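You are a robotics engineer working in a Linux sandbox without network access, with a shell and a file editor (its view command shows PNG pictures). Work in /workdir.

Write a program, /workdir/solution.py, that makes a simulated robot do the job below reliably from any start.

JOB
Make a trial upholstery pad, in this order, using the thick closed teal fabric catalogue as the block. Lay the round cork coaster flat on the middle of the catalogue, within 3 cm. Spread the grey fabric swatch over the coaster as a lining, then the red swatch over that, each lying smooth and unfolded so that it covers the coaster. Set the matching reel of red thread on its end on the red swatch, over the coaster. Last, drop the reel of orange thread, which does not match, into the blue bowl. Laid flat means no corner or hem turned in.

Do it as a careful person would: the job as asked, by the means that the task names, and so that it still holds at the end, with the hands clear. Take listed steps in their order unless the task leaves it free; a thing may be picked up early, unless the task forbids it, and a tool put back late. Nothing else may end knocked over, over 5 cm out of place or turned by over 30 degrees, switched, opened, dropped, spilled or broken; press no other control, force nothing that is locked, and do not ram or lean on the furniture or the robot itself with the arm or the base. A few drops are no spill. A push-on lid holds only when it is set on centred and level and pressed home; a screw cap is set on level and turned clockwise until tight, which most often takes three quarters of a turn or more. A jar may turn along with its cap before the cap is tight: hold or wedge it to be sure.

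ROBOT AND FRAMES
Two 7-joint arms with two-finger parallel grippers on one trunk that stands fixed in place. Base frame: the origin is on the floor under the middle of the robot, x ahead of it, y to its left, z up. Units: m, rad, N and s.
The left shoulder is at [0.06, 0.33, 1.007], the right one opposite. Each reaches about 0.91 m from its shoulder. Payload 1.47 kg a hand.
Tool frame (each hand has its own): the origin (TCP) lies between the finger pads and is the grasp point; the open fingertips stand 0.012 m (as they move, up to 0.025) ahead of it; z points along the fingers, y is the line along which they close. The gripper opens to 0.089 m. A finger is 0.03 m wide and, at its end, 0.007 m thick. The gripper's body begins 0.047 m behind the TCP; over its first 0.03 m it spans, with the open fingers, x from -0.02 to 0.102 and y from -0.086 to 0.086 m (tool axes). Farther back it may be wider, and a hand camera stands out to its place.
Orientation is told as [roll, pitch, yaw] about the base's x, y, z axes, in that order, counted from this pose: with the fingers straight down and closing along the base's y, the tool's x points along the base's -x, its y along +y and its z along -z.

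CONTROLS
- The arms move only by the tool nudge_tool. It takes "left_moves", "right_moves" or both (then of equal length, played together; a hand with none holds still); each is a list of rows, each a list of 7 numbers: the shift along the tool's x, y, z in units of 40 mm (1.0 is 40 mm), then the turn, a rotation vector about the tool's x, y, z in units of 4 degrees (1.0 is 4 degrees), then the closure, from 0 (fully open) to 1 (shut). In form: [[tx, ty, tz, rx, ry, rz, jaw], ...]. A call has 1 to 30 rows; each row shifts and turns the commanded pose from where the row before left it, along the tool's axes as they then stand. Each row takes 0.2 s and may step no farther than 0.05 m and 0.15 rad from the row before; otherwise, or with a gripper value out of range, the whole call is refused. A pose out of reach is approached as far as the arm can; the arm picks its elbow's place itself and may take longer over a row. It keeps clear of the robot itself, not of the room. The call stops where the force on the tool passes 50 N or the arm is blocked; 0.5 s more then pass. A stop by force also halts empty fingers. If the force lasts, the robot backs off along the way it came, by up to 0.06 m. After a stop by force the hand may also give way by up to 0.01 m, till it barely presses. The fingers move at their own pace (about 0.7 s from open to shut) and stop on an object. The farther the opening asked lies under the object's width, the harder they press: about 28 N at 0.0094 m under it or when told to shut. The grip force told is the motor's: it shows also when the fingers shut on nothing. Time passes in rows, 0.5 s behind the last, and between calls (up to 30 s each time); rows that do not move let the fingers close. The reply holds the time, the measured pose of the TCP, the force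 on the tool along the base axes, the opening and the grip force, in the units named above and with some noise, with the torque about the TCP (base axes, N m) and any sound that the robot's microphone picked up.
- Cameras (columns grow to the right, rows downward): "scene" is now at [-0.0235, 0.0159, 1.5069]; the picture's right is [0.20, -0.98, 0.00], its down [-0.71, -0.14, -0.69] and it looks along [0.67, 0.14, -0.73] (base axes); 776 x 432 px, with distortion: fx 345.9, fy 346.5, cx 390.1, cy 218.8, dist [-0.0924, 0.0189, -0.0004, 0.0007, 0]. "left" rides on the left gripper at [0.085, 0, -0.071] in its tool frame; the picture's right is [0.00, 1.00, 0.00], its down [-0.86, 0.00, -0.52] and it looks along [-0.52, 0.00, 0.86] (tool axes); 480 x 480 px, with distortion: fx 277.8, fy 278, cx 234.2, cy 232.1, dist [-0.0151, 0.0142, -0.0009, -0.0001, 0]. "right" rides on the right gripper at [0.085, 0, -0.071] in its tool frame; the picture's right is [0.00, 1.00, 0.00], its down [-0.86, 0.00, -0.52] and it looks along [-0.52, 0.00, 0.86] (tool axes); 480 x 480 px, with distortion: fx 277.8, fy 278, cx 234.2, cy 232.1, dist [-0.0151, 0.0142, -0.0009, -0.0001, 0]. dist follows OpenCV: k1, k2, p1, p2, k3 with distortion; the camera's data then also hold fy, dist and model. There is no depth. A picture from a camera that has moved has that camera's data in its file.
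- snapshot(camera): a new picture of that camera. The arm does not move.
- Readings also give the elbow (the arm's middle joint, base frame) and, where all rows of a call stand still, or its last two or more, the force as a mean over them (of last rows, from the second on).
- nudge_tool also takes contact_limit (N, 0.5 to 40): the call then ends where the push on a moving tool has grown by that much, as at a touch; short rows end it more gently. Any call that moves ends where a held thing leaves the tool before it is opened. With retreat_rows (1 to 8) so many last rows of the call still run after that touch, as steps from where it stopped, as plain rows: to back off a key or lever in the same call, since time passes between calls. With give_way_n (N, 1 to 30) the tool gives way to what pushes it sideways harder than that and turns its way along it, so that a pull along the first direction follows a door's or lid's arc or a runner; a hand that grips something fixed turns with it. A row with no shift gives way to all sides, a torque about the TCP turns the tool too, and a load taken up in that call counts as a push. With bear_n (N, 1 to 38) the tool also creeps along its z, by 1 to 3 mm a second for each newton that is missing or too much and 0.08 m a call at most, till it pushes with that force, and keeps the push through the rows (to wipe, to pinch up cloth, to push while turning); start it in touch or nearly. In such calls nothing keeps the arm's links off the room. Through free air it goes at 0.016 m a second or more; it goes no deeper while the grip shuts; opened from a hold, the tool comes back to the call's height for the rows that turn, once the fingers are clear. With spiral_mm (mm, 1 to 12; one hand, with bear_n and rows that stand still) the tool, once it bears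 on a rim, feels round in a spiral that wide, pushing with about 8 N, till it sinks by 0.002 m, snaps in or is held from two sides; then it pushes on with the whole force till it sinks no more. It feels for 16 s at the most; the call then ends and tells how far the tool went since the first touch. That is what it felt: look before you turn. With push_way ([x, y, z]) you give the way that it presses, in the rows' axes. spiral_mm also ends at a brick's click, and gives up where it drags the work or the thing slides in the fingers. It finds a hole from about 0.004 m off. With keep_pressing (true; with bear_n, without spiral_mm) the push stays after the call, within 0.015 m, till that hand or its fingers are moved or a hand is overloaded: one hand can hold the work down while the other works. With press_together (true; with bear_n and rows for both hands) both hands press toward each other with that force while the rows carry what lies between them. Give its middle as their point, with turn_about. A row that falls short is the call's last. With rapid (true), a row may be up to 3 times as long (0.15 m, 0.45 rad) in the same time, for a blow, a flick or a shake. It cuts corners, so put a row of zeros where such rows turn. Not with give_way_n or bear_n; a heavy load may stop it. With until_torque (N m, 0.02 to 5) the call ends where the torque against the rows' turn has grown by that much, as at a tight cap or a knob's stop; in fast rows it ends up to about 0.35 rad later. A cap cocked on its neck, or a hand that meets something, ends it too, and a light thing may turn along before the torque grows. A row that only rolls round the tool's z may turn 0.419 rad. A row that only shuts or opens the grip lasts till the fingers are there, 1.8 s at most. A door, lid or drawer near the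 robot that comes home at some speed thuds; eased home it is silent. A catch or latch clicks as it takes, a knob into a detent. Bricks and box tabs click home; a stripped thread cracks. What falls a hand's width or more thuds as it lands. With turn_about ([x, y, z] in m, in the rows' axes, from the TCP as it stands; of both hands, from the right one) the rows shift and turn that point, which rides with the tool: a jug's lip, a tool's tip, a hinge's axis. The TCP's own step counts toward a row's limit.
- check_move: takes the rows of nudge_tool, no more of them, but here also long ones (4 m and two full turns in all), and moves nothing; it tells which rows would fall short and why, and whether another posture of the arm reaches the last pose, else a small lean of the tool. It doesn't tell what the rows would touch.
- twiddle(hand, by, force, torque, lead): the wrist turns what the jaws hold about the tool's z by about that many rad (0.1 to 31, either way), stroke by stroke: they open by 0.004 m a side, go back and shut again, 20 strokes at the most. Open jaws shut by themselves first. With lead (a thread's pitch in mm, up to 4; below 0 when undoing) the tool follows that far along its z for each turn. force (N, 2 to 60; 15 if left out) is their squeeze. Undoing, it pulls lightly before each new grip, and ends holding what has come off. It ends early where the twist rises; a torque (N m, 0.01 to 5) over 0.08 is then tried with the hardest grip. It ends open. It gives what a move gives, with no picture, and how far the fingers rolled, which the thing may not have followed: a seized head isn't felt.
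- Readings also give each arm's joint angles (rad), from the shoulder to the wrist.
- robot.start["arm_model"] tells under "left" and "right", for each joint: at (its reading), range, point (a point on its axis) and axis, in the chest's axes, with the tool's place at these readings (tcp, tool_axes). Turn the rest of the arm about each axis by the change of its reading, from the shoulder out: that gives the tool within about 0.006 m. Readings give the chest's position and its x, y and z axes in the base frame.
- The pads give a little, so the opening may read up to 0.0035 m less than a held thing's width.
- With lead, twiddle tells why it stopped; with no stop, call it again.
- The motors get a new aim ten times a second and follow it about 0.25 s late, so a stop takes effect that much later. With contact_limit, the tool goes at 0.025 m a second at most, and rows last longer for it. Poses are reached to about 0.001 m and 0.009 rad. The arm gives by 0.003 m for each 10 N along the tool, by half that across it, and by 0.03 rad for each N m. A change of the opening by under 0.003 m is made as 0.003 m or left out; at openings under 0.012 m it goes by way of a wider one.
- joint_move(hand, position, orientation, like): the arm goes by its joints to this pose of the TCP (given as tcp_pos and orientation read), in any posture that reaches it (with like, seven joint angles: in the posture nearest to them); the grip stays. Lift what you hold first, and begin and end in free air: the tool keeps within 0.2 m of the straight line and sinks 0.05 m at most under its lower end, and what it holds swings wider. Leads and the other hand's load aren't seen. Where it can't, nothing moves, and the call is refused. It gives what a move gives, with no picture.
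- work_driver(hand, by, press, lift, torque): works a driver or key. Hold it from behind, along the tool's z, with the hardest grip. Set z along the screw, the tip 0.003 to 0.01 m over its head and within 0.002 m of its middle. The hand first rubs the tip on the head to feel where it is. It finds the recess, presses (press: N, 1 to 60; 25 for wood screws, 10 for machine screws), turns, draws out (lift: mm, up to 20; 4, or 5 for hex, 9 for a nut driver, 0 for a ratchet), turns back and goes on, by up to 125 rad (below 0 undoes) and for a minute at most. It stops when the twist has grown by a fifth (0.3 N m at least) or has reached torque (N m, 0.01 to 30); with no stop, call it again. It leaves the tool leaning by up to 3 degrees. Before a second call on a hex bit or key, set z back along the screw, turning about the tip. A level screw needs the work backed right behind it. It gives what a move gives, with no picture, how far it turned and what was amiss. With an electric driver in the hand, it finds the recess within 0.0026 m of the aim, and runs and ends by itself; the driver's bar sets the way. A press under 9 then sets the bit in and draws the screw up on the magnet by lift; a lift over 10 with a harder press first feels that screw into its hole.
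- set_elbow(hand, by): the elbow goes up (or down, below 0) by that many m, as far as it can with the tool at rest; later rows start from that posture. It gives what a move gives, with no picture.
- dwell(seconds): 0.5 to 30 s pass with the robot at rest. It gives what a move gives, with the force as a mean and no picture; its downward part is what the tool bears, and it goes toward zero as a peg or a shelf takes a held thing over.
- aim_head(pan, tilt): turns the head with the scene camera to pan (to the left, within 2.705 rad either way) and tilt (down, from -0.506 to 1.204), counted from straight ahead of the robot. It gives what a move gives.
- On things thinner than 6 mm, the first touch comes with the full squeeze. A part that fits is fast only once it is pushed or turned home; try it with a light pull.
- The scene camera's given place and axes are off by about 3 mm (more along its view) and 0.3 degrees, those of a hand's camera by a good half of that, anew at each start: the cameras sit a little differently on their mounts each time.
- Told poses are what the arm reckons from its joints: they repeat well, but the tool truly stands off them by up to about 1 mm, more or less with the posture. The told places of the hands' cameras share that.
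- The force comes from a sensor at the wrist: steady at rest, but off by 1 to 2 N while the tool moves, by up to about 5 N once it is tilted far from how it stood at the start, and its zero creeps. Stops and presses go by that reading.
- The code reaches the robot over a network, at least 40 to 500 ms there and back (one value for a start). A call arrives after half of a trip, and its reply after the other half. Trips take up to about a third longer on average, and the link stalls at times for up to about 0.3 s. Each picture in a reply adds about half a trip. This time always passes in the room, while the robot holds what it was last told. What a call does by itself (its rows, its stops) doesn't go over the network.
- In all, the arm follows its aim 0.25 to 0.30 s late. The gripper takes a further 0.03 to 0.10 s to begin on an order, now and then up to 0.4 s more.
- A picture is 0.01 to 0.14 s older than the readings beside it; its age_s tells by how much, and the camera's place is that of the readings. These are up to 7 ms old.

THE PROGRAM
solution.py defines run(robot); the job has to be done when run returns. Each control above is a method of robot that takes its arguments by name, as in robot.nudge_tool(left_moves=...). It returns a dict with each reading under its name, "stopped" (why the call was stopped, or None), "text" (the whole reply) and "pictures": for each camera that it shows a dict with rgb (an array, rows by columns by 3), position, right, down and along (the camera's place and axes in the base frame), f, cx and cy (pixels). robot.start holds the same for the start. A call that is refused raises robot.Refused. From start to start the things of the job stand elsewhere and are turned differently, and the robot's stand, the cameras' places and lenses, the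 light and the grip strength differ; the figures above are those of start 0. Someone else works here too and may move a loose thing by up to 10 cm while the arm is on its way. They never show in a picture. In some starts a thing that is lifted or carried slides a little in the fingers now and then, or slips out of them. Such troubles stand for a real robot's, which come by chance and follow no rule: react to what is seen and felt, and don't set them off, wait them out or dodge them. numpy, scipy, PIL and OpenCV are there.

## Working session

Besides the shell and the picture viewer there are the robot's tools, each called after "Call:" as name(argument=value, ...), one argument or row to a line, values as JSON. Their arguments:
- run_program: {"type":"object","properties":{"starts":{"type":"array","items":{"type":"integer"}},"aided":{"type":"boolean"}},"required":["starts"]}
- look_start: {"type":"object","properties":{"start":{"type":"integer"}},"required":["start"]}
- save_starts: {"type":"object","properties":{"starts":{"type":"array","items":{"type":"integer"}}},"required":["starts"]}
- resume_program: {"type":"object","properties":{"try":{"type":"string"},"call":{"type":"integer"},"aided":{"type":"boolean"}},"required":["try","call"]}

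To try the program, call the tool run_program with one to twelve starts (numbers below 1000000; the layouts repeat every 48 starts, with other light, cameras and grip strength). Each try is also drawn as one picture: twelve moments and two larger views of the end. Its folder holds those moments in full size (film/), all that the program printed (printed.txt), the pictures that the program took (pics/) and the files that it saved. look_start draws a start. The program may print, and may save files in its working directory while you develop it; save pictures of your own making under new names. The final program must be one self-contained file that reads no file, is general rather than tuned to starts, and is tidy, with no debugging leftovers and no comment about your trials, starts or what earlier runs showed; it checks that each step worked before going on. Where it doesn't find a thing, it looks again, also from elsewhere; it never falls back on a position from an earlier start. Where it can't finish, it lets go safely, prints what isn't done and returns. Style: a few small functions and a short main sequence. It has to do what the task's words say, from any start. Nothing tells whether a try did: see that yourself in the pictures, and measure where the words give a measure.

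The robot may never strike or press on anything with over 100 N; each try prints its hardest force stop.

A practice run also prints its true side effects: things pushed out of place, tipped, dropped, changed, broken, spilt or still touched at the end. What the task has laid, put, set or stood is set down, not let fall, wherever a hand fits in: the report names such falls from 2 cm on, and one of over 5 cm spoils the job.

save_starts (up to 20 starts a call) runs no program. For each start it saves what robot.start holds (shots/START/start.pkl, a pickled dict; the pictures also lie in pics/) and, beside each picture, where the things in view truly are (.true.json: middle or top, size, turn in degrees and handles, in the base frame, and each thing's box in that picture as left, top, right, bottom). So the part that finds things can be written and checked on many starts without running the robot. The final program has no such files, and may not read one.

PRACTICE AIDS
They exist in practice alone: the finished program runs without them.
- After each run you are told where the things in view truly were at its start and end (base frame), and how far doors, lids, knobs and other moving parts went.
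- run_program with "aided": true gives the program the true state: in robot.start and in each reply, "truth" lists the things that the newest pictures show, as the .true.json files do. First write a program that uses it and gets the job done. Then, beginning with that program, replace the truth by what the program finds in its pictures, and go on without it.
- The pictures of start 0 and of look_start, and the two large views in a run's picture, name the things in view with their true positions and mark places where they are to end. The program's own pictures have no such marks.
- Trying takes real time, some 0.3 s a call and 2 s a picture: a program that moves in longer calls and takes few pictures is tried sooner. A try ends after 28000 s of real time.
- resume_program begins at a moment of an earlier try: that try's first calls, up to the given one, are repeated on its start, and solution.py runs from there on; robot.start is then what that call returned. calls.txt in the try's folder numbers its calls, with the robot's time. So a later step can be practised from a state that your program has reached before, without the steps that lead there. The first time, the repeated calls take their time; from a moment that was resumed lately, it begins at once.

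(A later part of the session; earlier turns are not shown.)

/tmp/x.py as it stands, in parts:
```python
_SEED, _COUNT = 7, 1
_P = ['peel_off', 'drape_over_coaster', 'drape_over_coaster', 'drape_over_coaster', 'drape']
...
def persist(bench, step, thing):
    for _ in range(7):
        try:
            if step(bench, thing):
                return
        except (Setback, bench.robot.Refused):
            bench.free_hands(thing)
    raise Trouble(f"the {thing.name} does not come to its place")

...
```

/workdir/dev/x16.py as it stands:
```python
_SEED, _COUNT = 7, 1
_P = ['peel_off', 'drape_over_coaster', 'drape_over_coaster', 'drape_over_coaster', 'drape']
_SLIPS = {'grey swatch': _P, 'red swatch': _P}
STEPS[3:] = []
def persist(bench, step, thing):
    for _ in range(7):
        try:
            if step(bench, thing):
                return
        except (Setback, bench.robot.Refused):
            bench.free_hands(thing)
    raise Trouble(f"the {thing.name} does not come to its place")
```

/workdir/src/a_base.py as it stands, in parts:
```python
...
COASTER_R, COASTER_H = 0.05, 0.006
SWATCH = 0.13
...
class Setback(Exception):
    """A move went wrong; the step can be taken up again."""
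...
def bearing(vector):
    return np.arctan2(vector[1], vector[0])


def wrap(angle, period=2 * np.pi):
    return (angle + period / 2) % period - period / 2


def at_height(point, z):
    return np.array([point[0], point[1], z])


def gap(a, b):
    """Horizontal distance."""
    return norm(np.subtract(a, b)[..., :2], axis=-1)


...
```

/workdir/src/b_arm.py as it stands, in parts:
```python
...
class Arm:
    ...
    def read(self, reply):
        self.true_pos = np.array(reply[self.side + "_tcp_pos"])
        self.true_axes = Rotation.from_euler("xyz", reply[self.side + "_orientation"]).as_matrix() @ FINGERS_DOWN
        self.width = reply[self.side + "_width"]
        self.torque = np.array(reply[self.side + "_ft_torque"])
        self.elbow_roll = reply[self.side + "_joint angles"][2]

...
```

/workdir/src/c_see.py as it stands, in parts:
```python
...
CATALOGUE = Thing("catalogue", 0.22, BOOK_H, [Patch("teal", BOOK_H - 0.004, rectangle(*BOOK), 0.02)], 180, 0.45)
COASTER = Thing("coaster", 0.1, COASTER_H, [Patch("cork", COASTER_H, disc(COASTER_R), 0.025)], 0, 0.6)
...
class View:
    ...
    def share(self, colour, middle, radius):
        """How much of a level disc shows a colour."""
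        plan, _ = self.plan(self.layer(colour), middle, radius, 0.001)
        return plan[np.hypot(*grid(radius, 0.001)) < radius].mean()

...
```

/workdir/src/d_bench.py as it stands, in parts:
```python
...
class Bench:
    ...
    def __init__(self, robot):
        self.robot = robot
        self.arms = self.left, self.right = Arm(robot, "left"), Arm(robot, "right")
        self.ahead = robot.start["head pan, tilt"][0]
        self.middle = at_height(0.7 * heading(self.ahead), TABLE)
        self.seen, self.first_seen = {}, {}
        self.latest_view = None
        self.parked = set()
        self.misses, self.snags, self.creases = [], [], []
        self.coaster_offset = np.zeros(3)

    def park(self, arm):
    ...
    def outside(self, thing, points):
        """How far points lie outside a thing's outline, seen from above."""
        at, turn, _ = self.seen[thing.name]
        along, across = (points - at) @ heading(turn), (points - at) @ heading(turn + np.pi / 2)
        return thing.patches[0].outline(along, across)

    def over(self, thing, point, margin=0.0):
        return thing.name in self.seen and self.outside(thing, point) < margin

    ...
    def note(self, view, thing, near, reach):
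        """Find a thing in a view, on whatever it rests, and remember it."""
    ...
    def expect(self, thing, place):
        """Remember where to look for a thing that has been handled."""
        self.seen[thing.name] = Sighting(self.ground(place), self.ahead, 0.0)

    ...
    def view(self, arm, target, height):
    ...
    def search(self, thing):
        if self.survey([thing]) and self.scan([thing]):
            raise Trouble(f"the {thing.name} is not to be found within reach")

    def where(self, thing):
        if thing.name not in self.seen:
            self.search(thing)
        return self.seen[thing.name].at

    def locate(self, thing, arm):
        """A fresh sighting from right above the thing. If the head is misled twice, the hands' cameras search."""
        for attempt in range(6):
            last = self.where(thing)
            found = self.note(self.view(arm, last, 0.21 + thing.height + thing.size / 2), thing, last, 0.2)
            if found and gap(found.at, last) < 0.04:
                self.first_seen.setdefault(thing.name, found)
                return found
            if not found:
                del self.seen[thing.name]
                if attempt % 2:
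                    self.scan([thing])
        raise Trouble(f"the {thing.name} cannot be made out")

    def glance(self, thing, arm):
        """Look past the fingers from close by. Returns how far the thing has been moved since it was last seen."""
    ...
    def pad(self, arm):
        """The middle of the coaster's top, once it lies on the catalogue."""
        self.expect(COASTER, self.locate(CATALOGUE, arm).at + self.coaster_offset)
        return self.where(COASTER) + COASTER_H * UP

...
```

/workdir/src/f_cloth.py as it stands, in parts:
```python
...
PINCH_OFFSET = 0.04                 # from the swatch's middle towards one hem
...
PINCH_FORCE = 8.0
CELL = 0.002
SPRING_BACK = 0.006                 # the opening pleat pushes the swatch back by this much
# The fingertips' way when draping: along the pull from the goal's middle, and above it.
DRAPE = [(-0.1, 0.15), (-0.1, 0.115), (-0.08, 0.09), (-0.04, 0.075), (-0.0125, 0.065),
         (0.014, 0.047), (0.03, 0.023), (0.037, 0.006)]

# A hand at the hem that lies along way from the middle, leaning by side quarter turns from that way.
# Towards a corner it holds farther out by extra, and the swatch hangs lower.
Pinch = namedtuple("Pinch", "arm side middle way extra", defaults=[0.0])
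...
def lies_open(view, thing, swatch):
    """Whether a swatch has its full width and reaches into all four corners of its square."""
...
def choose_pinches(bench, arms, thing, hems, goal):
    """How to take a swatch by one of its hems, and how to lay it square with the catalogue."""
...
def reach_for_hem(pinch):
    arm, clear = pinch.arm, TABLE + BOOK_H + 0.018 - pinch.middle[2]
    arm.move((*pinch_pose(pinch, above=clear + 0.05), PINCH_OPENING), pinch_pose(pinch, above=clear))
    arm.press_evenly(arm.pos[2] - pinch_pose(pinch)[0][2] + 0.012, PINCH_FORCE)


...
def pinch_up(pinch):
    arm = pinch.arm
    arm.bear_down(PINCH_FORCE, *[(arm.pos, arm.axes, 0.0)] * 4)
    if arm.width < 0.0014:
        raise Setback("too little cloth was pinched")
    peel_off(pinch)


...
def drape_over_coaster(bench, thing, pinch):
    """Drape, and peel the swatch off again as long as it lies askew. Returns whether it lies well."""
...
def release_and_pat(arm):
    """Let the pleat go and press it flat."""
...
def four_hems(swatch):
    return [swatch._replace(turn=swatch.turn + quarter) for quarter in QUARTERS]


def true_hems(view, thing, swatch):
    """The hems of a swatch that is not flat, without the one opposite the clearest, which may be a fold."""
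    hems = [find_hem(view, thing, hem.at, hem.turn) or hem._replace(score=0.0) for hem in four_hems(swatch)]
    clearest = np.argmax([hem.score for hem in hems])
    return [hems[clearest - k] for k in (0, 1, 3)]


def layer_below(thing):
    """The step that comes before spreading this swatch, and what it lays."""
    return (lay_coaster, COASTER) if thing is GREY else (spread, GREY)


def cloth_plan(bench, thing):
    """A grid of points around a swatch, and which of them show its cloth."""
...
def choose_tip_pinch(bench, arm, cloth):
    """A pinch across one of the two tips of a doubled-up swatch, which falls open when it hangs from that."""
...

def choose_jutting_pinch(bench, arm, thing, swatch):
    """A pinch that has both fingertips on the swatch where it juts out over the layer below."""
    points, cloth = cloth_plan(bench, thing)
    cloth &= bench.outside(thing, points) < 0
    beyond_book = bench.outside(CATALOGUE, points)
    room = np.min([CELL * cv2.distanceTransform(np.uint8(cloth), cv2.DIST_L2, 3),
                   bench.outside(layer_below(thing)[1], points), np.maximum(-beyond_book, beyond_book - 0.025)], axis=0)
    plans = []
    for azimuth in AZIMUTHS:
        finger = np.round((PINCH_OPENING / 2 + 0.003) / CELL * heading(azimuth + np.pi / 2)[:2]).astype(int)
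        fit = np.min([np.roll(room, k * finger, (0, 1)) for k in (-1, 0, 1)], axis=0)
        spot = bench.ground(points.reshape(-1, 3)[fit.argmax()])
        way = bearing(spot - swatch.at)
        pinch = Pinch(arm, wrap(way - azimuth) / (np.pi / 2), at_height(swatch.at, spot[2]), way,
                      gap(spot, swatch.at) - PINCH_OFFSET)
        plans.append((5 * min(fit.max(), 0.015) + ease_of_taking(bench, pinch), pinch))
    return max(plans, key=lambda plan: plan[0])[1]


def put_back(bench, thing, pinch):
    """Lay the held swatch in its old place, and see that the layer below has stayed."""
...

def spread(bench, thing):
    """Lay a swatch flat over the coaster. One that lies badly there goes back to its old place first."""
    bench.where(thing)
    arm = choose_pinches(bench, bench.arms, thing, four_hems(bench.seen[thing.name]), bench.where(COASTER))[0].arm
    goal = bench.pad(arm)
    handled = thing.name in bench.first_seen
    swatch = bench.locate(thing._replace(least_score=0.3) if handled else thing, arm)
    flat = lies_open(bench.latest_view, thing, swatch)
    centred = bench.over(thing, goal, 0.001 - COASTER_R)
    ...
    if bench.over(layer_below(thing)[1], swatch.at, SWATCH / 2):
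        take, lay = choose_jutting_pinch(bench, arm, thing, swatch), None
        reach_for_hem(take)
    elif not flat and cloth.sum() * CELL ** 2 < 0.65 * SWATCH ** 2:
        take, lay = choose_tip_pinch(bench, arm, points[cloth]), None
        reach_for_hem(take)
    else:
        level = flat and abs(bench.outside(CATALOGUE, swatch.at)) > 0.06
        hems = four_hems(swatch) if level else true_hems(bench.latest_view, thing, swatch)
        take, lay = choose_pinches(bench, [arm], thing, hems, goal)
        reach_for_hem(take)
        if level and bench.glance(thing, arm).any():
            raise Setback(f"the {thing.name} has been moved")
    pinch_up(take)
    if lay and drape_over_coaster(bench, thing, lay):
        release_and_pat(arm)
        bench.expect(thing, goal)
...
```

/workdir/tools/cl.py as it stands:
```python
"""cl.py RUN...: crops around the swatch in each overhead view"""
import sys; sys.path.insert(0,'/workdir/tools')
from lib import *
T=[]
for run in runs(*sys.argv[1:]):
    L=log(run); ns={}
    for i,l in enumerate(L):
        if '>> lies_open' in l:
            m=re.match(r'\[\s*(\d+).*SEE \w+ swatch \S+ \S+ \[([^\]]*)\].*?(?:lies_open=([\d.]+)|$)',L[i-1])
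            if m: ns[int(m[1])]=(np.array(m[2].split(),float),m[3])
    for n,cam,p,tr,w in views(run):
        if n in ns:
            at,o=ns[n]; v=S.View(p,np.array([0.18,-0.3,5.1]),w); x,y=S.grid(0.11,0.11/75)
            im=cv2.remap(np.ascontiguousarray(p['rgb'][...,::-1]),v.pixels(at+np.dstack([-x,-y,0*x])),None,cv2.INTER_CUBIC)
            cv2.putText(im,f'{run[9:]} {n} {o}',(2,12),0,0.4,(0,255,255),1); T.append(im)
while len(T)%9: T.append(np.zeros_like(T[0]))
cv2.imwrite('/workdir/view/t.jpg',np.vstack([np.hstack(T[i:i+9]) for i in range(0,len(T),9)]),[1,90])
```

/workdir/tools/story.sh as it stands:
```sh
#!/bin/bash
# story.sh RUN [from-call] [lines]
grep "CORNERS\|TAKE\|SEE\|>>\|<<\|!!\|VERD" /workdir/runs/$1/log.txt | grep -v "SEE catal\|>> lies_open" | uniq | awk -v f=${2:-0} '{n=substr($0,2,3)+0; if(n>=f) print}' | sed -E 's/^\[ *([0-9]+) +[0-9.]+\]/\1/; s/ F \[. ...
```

```bash
cd /workdir; for r in runs/089* runs/09[0-2]*; do echo == $r; tools/story.sh $(basename $r) 0 100 | grep "swatch\|TAKE\|RAISED\|lies_open\|!!" | cut -c1-110 | uniq -w 8 ; grep "TAKE \[" $r/log.txt; grep -A8 Traceback $r/log.txt; done; python3 tools/cl.py 089 090 091 092
```

```text
== runs/089_start6011
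12 SEE red swatch 0.46 ok [ 0.758 -0.141  0.75 ] 16 err [-22.   7.] [0.78, -0.148, 0.761] o0.64 t0.775
12 << lies_open False
12 TAKE area 0.56
32 >> persist grey swatch
36 SEE red swatch 0.48 ok [ 0.821 -0.11   0.75 ] 23 err [-20.   2.] [0.841, -0.111, 0.761] o0.69 t0.776
36 << lies_open False
36 TAKE area 0.6
54 >> persist grey swatch
60 SEE red swatch 0.56 ok [ 0.845 -0.127  0.75 ] 10 err [-5.  2.] [0.85, -0.129, 0.758] o0.88 t0.772
60 << lies_open False
60 TAKE area 0.67
60 SEE red swatch 0.84 ok [ 0.84  -0.132  0.75 ] 13 err [-10.  -3.] [0.85, -0.129, 0.758] o0.88 t0.772
60 TAKE [ 0.853 -0.161  0.75 ] way 279 side -1 extra 0.0
71 SEE red swatch 0.55 ok [ 0.558 -0.052  0.778] 448 err [-16.   3.] [0.574, -0.055, 0.79] o0.83 t0.803
76 SEE red swatch 0.56 ok [ 0.576 -0.059  0.778] 442 err [  2. -13.] [0.574, -0.046, 0.783] o1.0 t0.79
88 SEE red swatch 0.65 ok [ 0.585 -0.06   0.778] 7 err [-5.  0.] [0.59, -0.06, 0.787] o0.94 t0.795
88 << lies_open True
[ 12  404.4] TAKE [ 0.734 -0.209  0.75 ] way -130 side 2 extra 0.04
[ 36  461.4] TAKE [ 0.805 -0.173  0.75 ] way -125 side 2 extra 0.04
[ 60  523.7] TAKE [ 0.853 -0.161  0.75 ] way 279 side -1 extra 0.0
== runs/090_start6011
12 SEE red swatch 0.73 ok [ 0.57  -0.029  0.778] 10 err [-1.  0.] [0.571, -0.029, 0.786] o1.0 t0.797
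12 << lies_open True
12 TAKE area 0.82
28 >> persist grey swatch
32 SEE red swatch 0.57 ok [ 0.751 -0.14   0.75 ] 17 err [-7. -2.] [0.758, -0.138, 0.755] o0.86 t0.769
34 SEE red swatch 0.59 ok [ 0.751 -0.136  0.75 ] 13 err [-7.  2.] [0.758, -0.138, 0.755] o0.86 t0.769
34 << lies_open False
34 TAKE area 0.7
34 SEE red swatch 0.86 ok [ 0.747 -0.14   0.75 ] 14 err [-11.  -2.] [0.758, -0.138, 0.755] o0.86 t0.769
34 TAKE [ 0.762 -0.172  0.75 ] way 285 side -1 extra 0.0
47 SEE red swatch 0.59 ok [ 0.562 -0.056  0.778] 458 err [-9.  0.] [0.571, -0.056, 0.788] o0.93 t0.8
52 SEE red swatch 0.60 ok [ 0.576 -0.057  0.778] 456 err [-9.  1.] [0.585, -0.058, 0.787] o0.93 t0.799
64 SEE red swatch 0.70 ok [ 0.582 -0.056  0.778] 10 err [-2.  0.] [0.584, -0.056, 0.786] o0.99 t0.793
64 << lies_open True
68 SEE red swatch 0.70 ok [ 0.582 -0.055  0.778] 10 err [-2.  1.] [0.584, -0.056, 0.786] o0.99 t0.793
68 << lies_open True
[ 12  322.8] TAKE [0.594 0.025 0.778] way 66 side -0.3 extra 0.019
[ 34  375.9] TAKE [ 0.762 -0.172  0.75 ] way 285 side -1 extra 0.0
== runs/091_start6006
12 SEE grey swatch 0.51 ok [0.8   0.108 0.75 ] -14 err [13. 29.] [0.787, 0.079, 0.755] o0.63 t0.767
12 << lies_open False
12 TAKE area 0.6
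34 SEE grey swatch 0.49 ok [0.77  0.085 0.75 ] -31 err [-10. -23.] [0.78, 0.108, 0.756] o0.59 t0.768
34 << lies_open False
34 TAKE area 0.55
56 SEE grey swatch 0.51 ok [0.785 0.104 0.75 ] -23 err [15. 28.] [0.77, 0.076, 0.755] o0.62 t0.768
56 << lies_open False
56 TAKE area 0.58
82 SEE grey swatch 0.50 ok [0.771 0.087 0.75 ] -30 err [-10. -23.] [0.781, 0.11, 0.755] o0.6 t0.768
82 << lies_open False
82 TAKE area 0.56
[ 12  256.1] TAKE [0.751 0.127 0.75 ] way 131 side 2 extra 0.04
[ 34  301.1] TAKE [0.817 0.052 0.75 ] way -61 side 0 extra 0.04
[ 56  352.0] TAKE [0.735 0.126 0.75 ] way 130 side 2 extra 0.04
[ 82  402.2] TAKE [0.818 0.056 0.75 ] way -60 side 0 extra 0.04
== runs/092_start6006
12 SEE red swatch 0.68 ok [0.57  0.168 0.778] -33 err [-2. -1.] [0.572, 0.169, 0.78] o0.99 t0.789
12 << lies_open False
12 TAKE area 0.8
35 >> persist grey swatch
45 SEE red swatch 0.58 ok [ 0.709 -0.005  0.75 ] -21 err [-0. -3.] [0.709, -0.002, 0.752] o1.0 t0.761
47 SEE red swatch 0.70 ok [ 0.708 -0.004  0.75 ] -22 err [-1. -2.] [0.709, -0.002, 0.752] o1.0 t0.761
47 << lies_open True
47 TAKE area 0.82
53 SEE red swatch 0.51 ok [ 0.711 -0.004  0.75 ] -20 err [ 1. -3.] [0.71, -0.001, 0.752] o1.0 t0.76
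61 SEE red swatch 0.59 ok [0.561 0.23  0.778] 531 err [ 4. -1.] [0.557, 0.231, 0.783] o0.98 t0.789
66 SEE red swatch 0.60 ok [0.56  0.242 0.778] 532 err [-2. -9.] [0.562, 0.251, 0.789] o0.89 t0.804
80 SEE red swatch 0.74 ok [0.557 0.246 0.778] -2 err [ 1. -5.] [0.556, 0.251, 0.787] o1.0 t0.795
80 << lies_open True
84 SEE red swatch 0.74 ok [0.557 0.247 0.778] -2 err [ 1. -4.] [0.556, 0.251, 0.787] o1.0 t0.795
84 << lies_open True
[ 12  379.7] TAKE [0.582 0.146 0.778] way -61 side -1.2 extra -0.015
[ 47  446.0] TAKE [ 0.745 -0.019  0.75 ] way -22 side -1 extra 0.0
```

View /workdir/view/t.jpg

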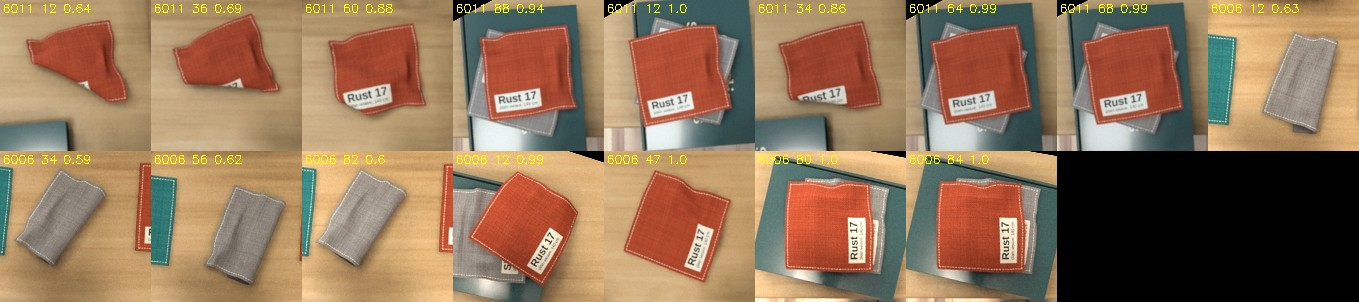

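```bash
cd /workdir; python3 - <<'E'
s=open('src/f_cloth.py').read()
i=s.index('def spread(bench, thing):')
s=s[:i]+'''def plan_pinches(bench, arm, thing, swatch, flat, goal):
    """How to take a swatch and how to lay it over the coaster, or None if it has to be put back first."""
    points, cloth = cloth_plan(bench, thing)
    if bench.over(layer_below(thing)[1], swatch.at, SWATCH / 2):
        return choose_jutting_pinch(bench, arm, thing, points, cloth), None
    hems = four_hems(swatch) if flat else true_hems(bench.latest_view, thing, swatch)
    take, lay = choose_pinches(bench, [arm], thing, hems, goal)
    if flat or cloth.sum() * CELL ** 2 > 0.65 * SWATCH ** 2:
        return take, lay
    bench.by_tip = not bench.by_tip
    return choose_tip_pinch(bench, arm, points[cloth]) if bench.by_tip else take, None


def spread(bench, thing):
    """Lay a swatch flat over the coaster. One that lies badly goes back to its old place first."""
    bench.where(thing)
    arm = choose_pinches(bench, bench.arms, thing, four_hems(bench.seen[thing.name]), bench.where(COASTER))[0].arm
    goal = bench.pad(arm)
    swatch = bench.locate(thing, arm, 0.25 if thing.name in bench.first_seen else None)
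    flat = lies_open(bench.latest_view, thing, swatch)
    centred = bench.over(thing, goal, 0.001 - COASTER_R)
    if flat and centred and bench.latest_view.share("cork", goal, COASTER_R) < 0.02:
        return True
    level = flat and abs(bench.outside(CATALOGUE, swatch.at)) > 0.06
    take, lay = plan_pinches(bench, arm, thing, swatch, level, goal)
    reach_for_hem(take)
    if level and lay and bench.glance(thing, arm).any():
        raise Setback(f"the {thing.name} has been moved")
    pinch_up(take)
    if lay and drape_over_coaster(bench, thing, lay):
        release_and_pat(arm)
        bench.expect(thing, goal)
    else:
        put_back(bench, thing, take)
    return False
'''
def rep(a,b):
    global s
    assert s.count(a)==1,(s.count(a),a)
    s=s.replace(a,b)
rep('''def plan_pinches(bench, arm, thing, swatch, flat, goal):
    """How to take a swatch and how to lay it over the coaster, or None if it has to be put back first."""
    points, cloth = cloth_plan(bench, thing)
''','''def plan_pinches(bench, arm, thing, level, goal):
    """How to take a swatch, and how to lay it over the coaster unless it has to be put back first.

    One that is doubled up is taken by a tip and by a hem in turn."""
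    swatch = bench.seen[thing.name]
    points, cloth = cloth_plan(bench, thing)
''')
rep('four_hems(swatch) if flat else','four_hems(swatch) if level else')
rep('if flat or cloth.sum()','if level or cloth.sum()')
rep('plan_pinches(bench, arm, thing, swatch, level, goal)','plan_pinches(bench, arm, thing, level, goal)')
rep('''def choose_jutting_pinch(bench, arm, thing, swatch):
    """A pinch that has both fingertips on the swatch where it juts out over the layer below."""
    points, cloth = cloth_plan(bench, thing)
    cloth &= bench.outside(thing, points) < 0
''','''def choose_jutting_pinch(bench, arm, thing, points, cloth):
    """A pinch that has both fingertips on the swatch where it juts out over the layer below."""
    middle = bench.where(thing)
    cloth = cloth & (bench.outside(thing, points) < 0)
''')
rep('''        way = bearing(spot - swatch.at)
        pinch = Pinch(arm, wrap(way - azimuth) / (np.pi / 2), at_height(swatch.at, spot[2]), way,
                      gap(spot, swatch.at) - PINCH_OFFSET)
''','''        way, extra = bearing(spot - middle), gap(spot, middle) - PINCH_OFFSET
        pinch = Pinch(arm, wrap(way - azimuth) / (np.pi / 2), at_height(middle, spot[2]), way, extra)
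''')
rep('''CELL = 0.002
''','')
rep('''(0.014, 0.047), (0.03, 0.023), (0.037, 0.006)]
''','''(0.014, 0.047), (0.03, 0.023), (0.037, 0.006)]
CELL = 0.002                        # of the grid on which a swatch's cloth is mapped
''')
open('src/f_cloth.py','w').write(s)
s=open('src/d_bench.py').read()
rep('''    def locate(self, thing, arm):
        """A fresh sighting from right above the thing. If the head is misled twice, the hands' cameras search."""
        for attempt in range(6):
            last = self.where(thing)
            found = self.note(self.view(arm, last, 0.21 + thing.height + thing.size / 2), thing, last, 0.2)
''','''    def locate(self, thing, arm, least_score=None):
        """A fresh sighting from right above the thing. If the head is misled twice, the hands' cameras search.

        With least_score a poorer match will do, but only near where the thing is expected."""
        expected = thing._replace(least_score=least_score or thing.least_score)
        for attempt in range(6):
            last = self.where(thing)
            found = self.note(self.view(arm, last, 0.21 + thing.height + thing.size / 2), expected, last, 0.2)
''')
rep('''        self.misses, self.snags, self.creases = [], [], []
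''','''        self.misses, self.snags, self.creases = [], [], []
        self.by_tip = False
''')
open('src/d_bench.py','w').write(s)
E
sed -n 1,60p src/f_cloth.py | head -75; grep -n -i "force\|stop" runs/083_start277/calls.txt | head; cat runs/083_start277/printed.txt; wc -l runs/083_start277/calls.txt
```

```text
# ---------------------------------------------------------------- the swatches

PINCH_OPENING = 0.027
PINCH_OFFSET = 0.04                 # from the swatch's middle towards one hem
PINCH_LEAN = rad(35)
PINCH_FORCE = 8.0
SPRING_BACK = 0.006                 # the opening pleat pushes the swatch back by this much
# The fingertips' way when draping: along the pull from the goal's middle, and above it.
DRAPE = [(-0.1, 0.15), (-0.1, 0.115), (-0.08, 0.09), (-0.04, 0.075), (-0.0125, 0.065),
         (0.014, 0.047), (0.03, 0.023), (0.037, 0.006)]
CELL = 0.002                        # of the grid on which a swatch's cloth is mapped

# A hand at the hem that lies along way from the middle, leaning by side quarter turns from that way.
# Towards a corner it holds farther out by extra, and the swatch hangs lower.
Pinch = namedtuple("Pinch", "arm side middle way extra", defaults=[0.0])


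def pinch_spot(pinch, along=PINCH_OFFSET):
    return pinch.middle + (along + pinch.extra) * heading(pinch.way)


def pinch_pose(pinch, along=PINCH_OFFSET, above=0.0):
    axes = aim(pinch.way - pinch.side * np.pi / 2, PINCH_LEAN)
    return tips_at(pinch_spot(pinch, along) + above * (1 + 10 * pinch.extra) * UP, axes, 0.0)


def find_hem(view, thing, near, way):
    """Where a swatch's middle would be, told only by the hem that lies along way from it."""
    half = thing.patches[0]._replace(outline=lambda x, y: np.where(x > 0.015, SQUARE(x, y), np.inf))
    return view.find(thing._replace(patches=[half], least_score=0.5), near, 0.05, way)


def lies_open(view, thing, swatch):
    """Whether a swatch has its full width and reaches into all four corners of its square."""
    x, y = grid(0.1, 0.001)
    colour, _ = view.plan(view.layer(thing.patches[0].colour), swatch.at + 0.002 * UP, 0.1, 0.001)
    along = np.array([x * np.cos(way) + y * np.sin(way) for way in swatch.turn + QUARTERS])
    cloth = along[:, blur(colour * (along.max(axis=0) < SWATCH / 2), 2) > 0.45]
    return all((cloth[k] + cloth[k - 1] > SWATCH - 0.02).any() and np.ptp(cloth[k]) > SWATCH - 0.009 for k in range(4))


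def ease_of_taking(bench, pinch):
    on_book = [CATALOGUE] if pinch.middle[2] > TABLE else []
    creased = sum(gap(pinch_spot(pinch), crease) < 0.03 for crease in bench.creases)
    poses = [pinch_pose(pinch), pinch_pose(pinch, 0.0, 0.15)]
    return bench.merit(pinch.arm, poses, PINCH_OPENING, on_book) - 0.12 * creased


def choose_pinches(bench, arms, thing, hems, goal):
    """How to take a swatch by one of its hems, and how to lay it square with the catalogue."""
    def taking(pinch):
        on_an_edge = abs(bench.outside(CATALOGUE, pinch_spot(pinch))) < 0.025
        on_both = thing is GREY and bench.over(RED, pinch_spot(pinch), 0.02)
        return ease_of_taking(bench, pinch) - on_an_edge - on_both

    def laying(pinch):
        poses = [pinch_pose(pinch, *DRAPE[i]) for i in (1, -1)]
        free_hem = pinch.middle + np.array([0.12 * heading(pinch.way + rad(k)) for k in (150, 165, 180, 195, 210)])
Stopped: the grey swatch does not come to its place. Not done: spread the grey swatch; spread the red swatch; stand the red reel on the pad; drop the orange reel into the bowl.
297 runs/083_start277/calls.txt
```

```bash
cd /workdir; python3 - <<'E'
s=open('src/f_cloth.py').read()
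def rep(a,b):
    global s
    assert s.count(a)==1,(s.count(a),a)
    s=s.replace(a,b)
rep('(1 + 10 * pinch.extra)','(1 + 10 * max(pinch.extra, 0))')
rep('if level or cloth.sum() * CELL ** 2 > 0.65 * SWATCH ** 2:','if level or not 0.1 < cloth.sum() * (CELL / SWATCH) ** 2 < 0.65:')
open('src/f_cloth.py','w').write(s)
E
sed -i "s/^_SEED, _COUNT = 7, 1/_SEED, _COUNT = 11, 1/; s/^_P = .*/_P = ['drape_over_coaster', 'drape_over_coaster', 'drape']/; s/range(7)/range(6)/" dev/x16.py; cat dev/x16.py dev/inject.py > /tmp/x.py; ./build.sh dev /tmp/x.py; awk 'length>120' src/*.py
```

```text
(no output)
```

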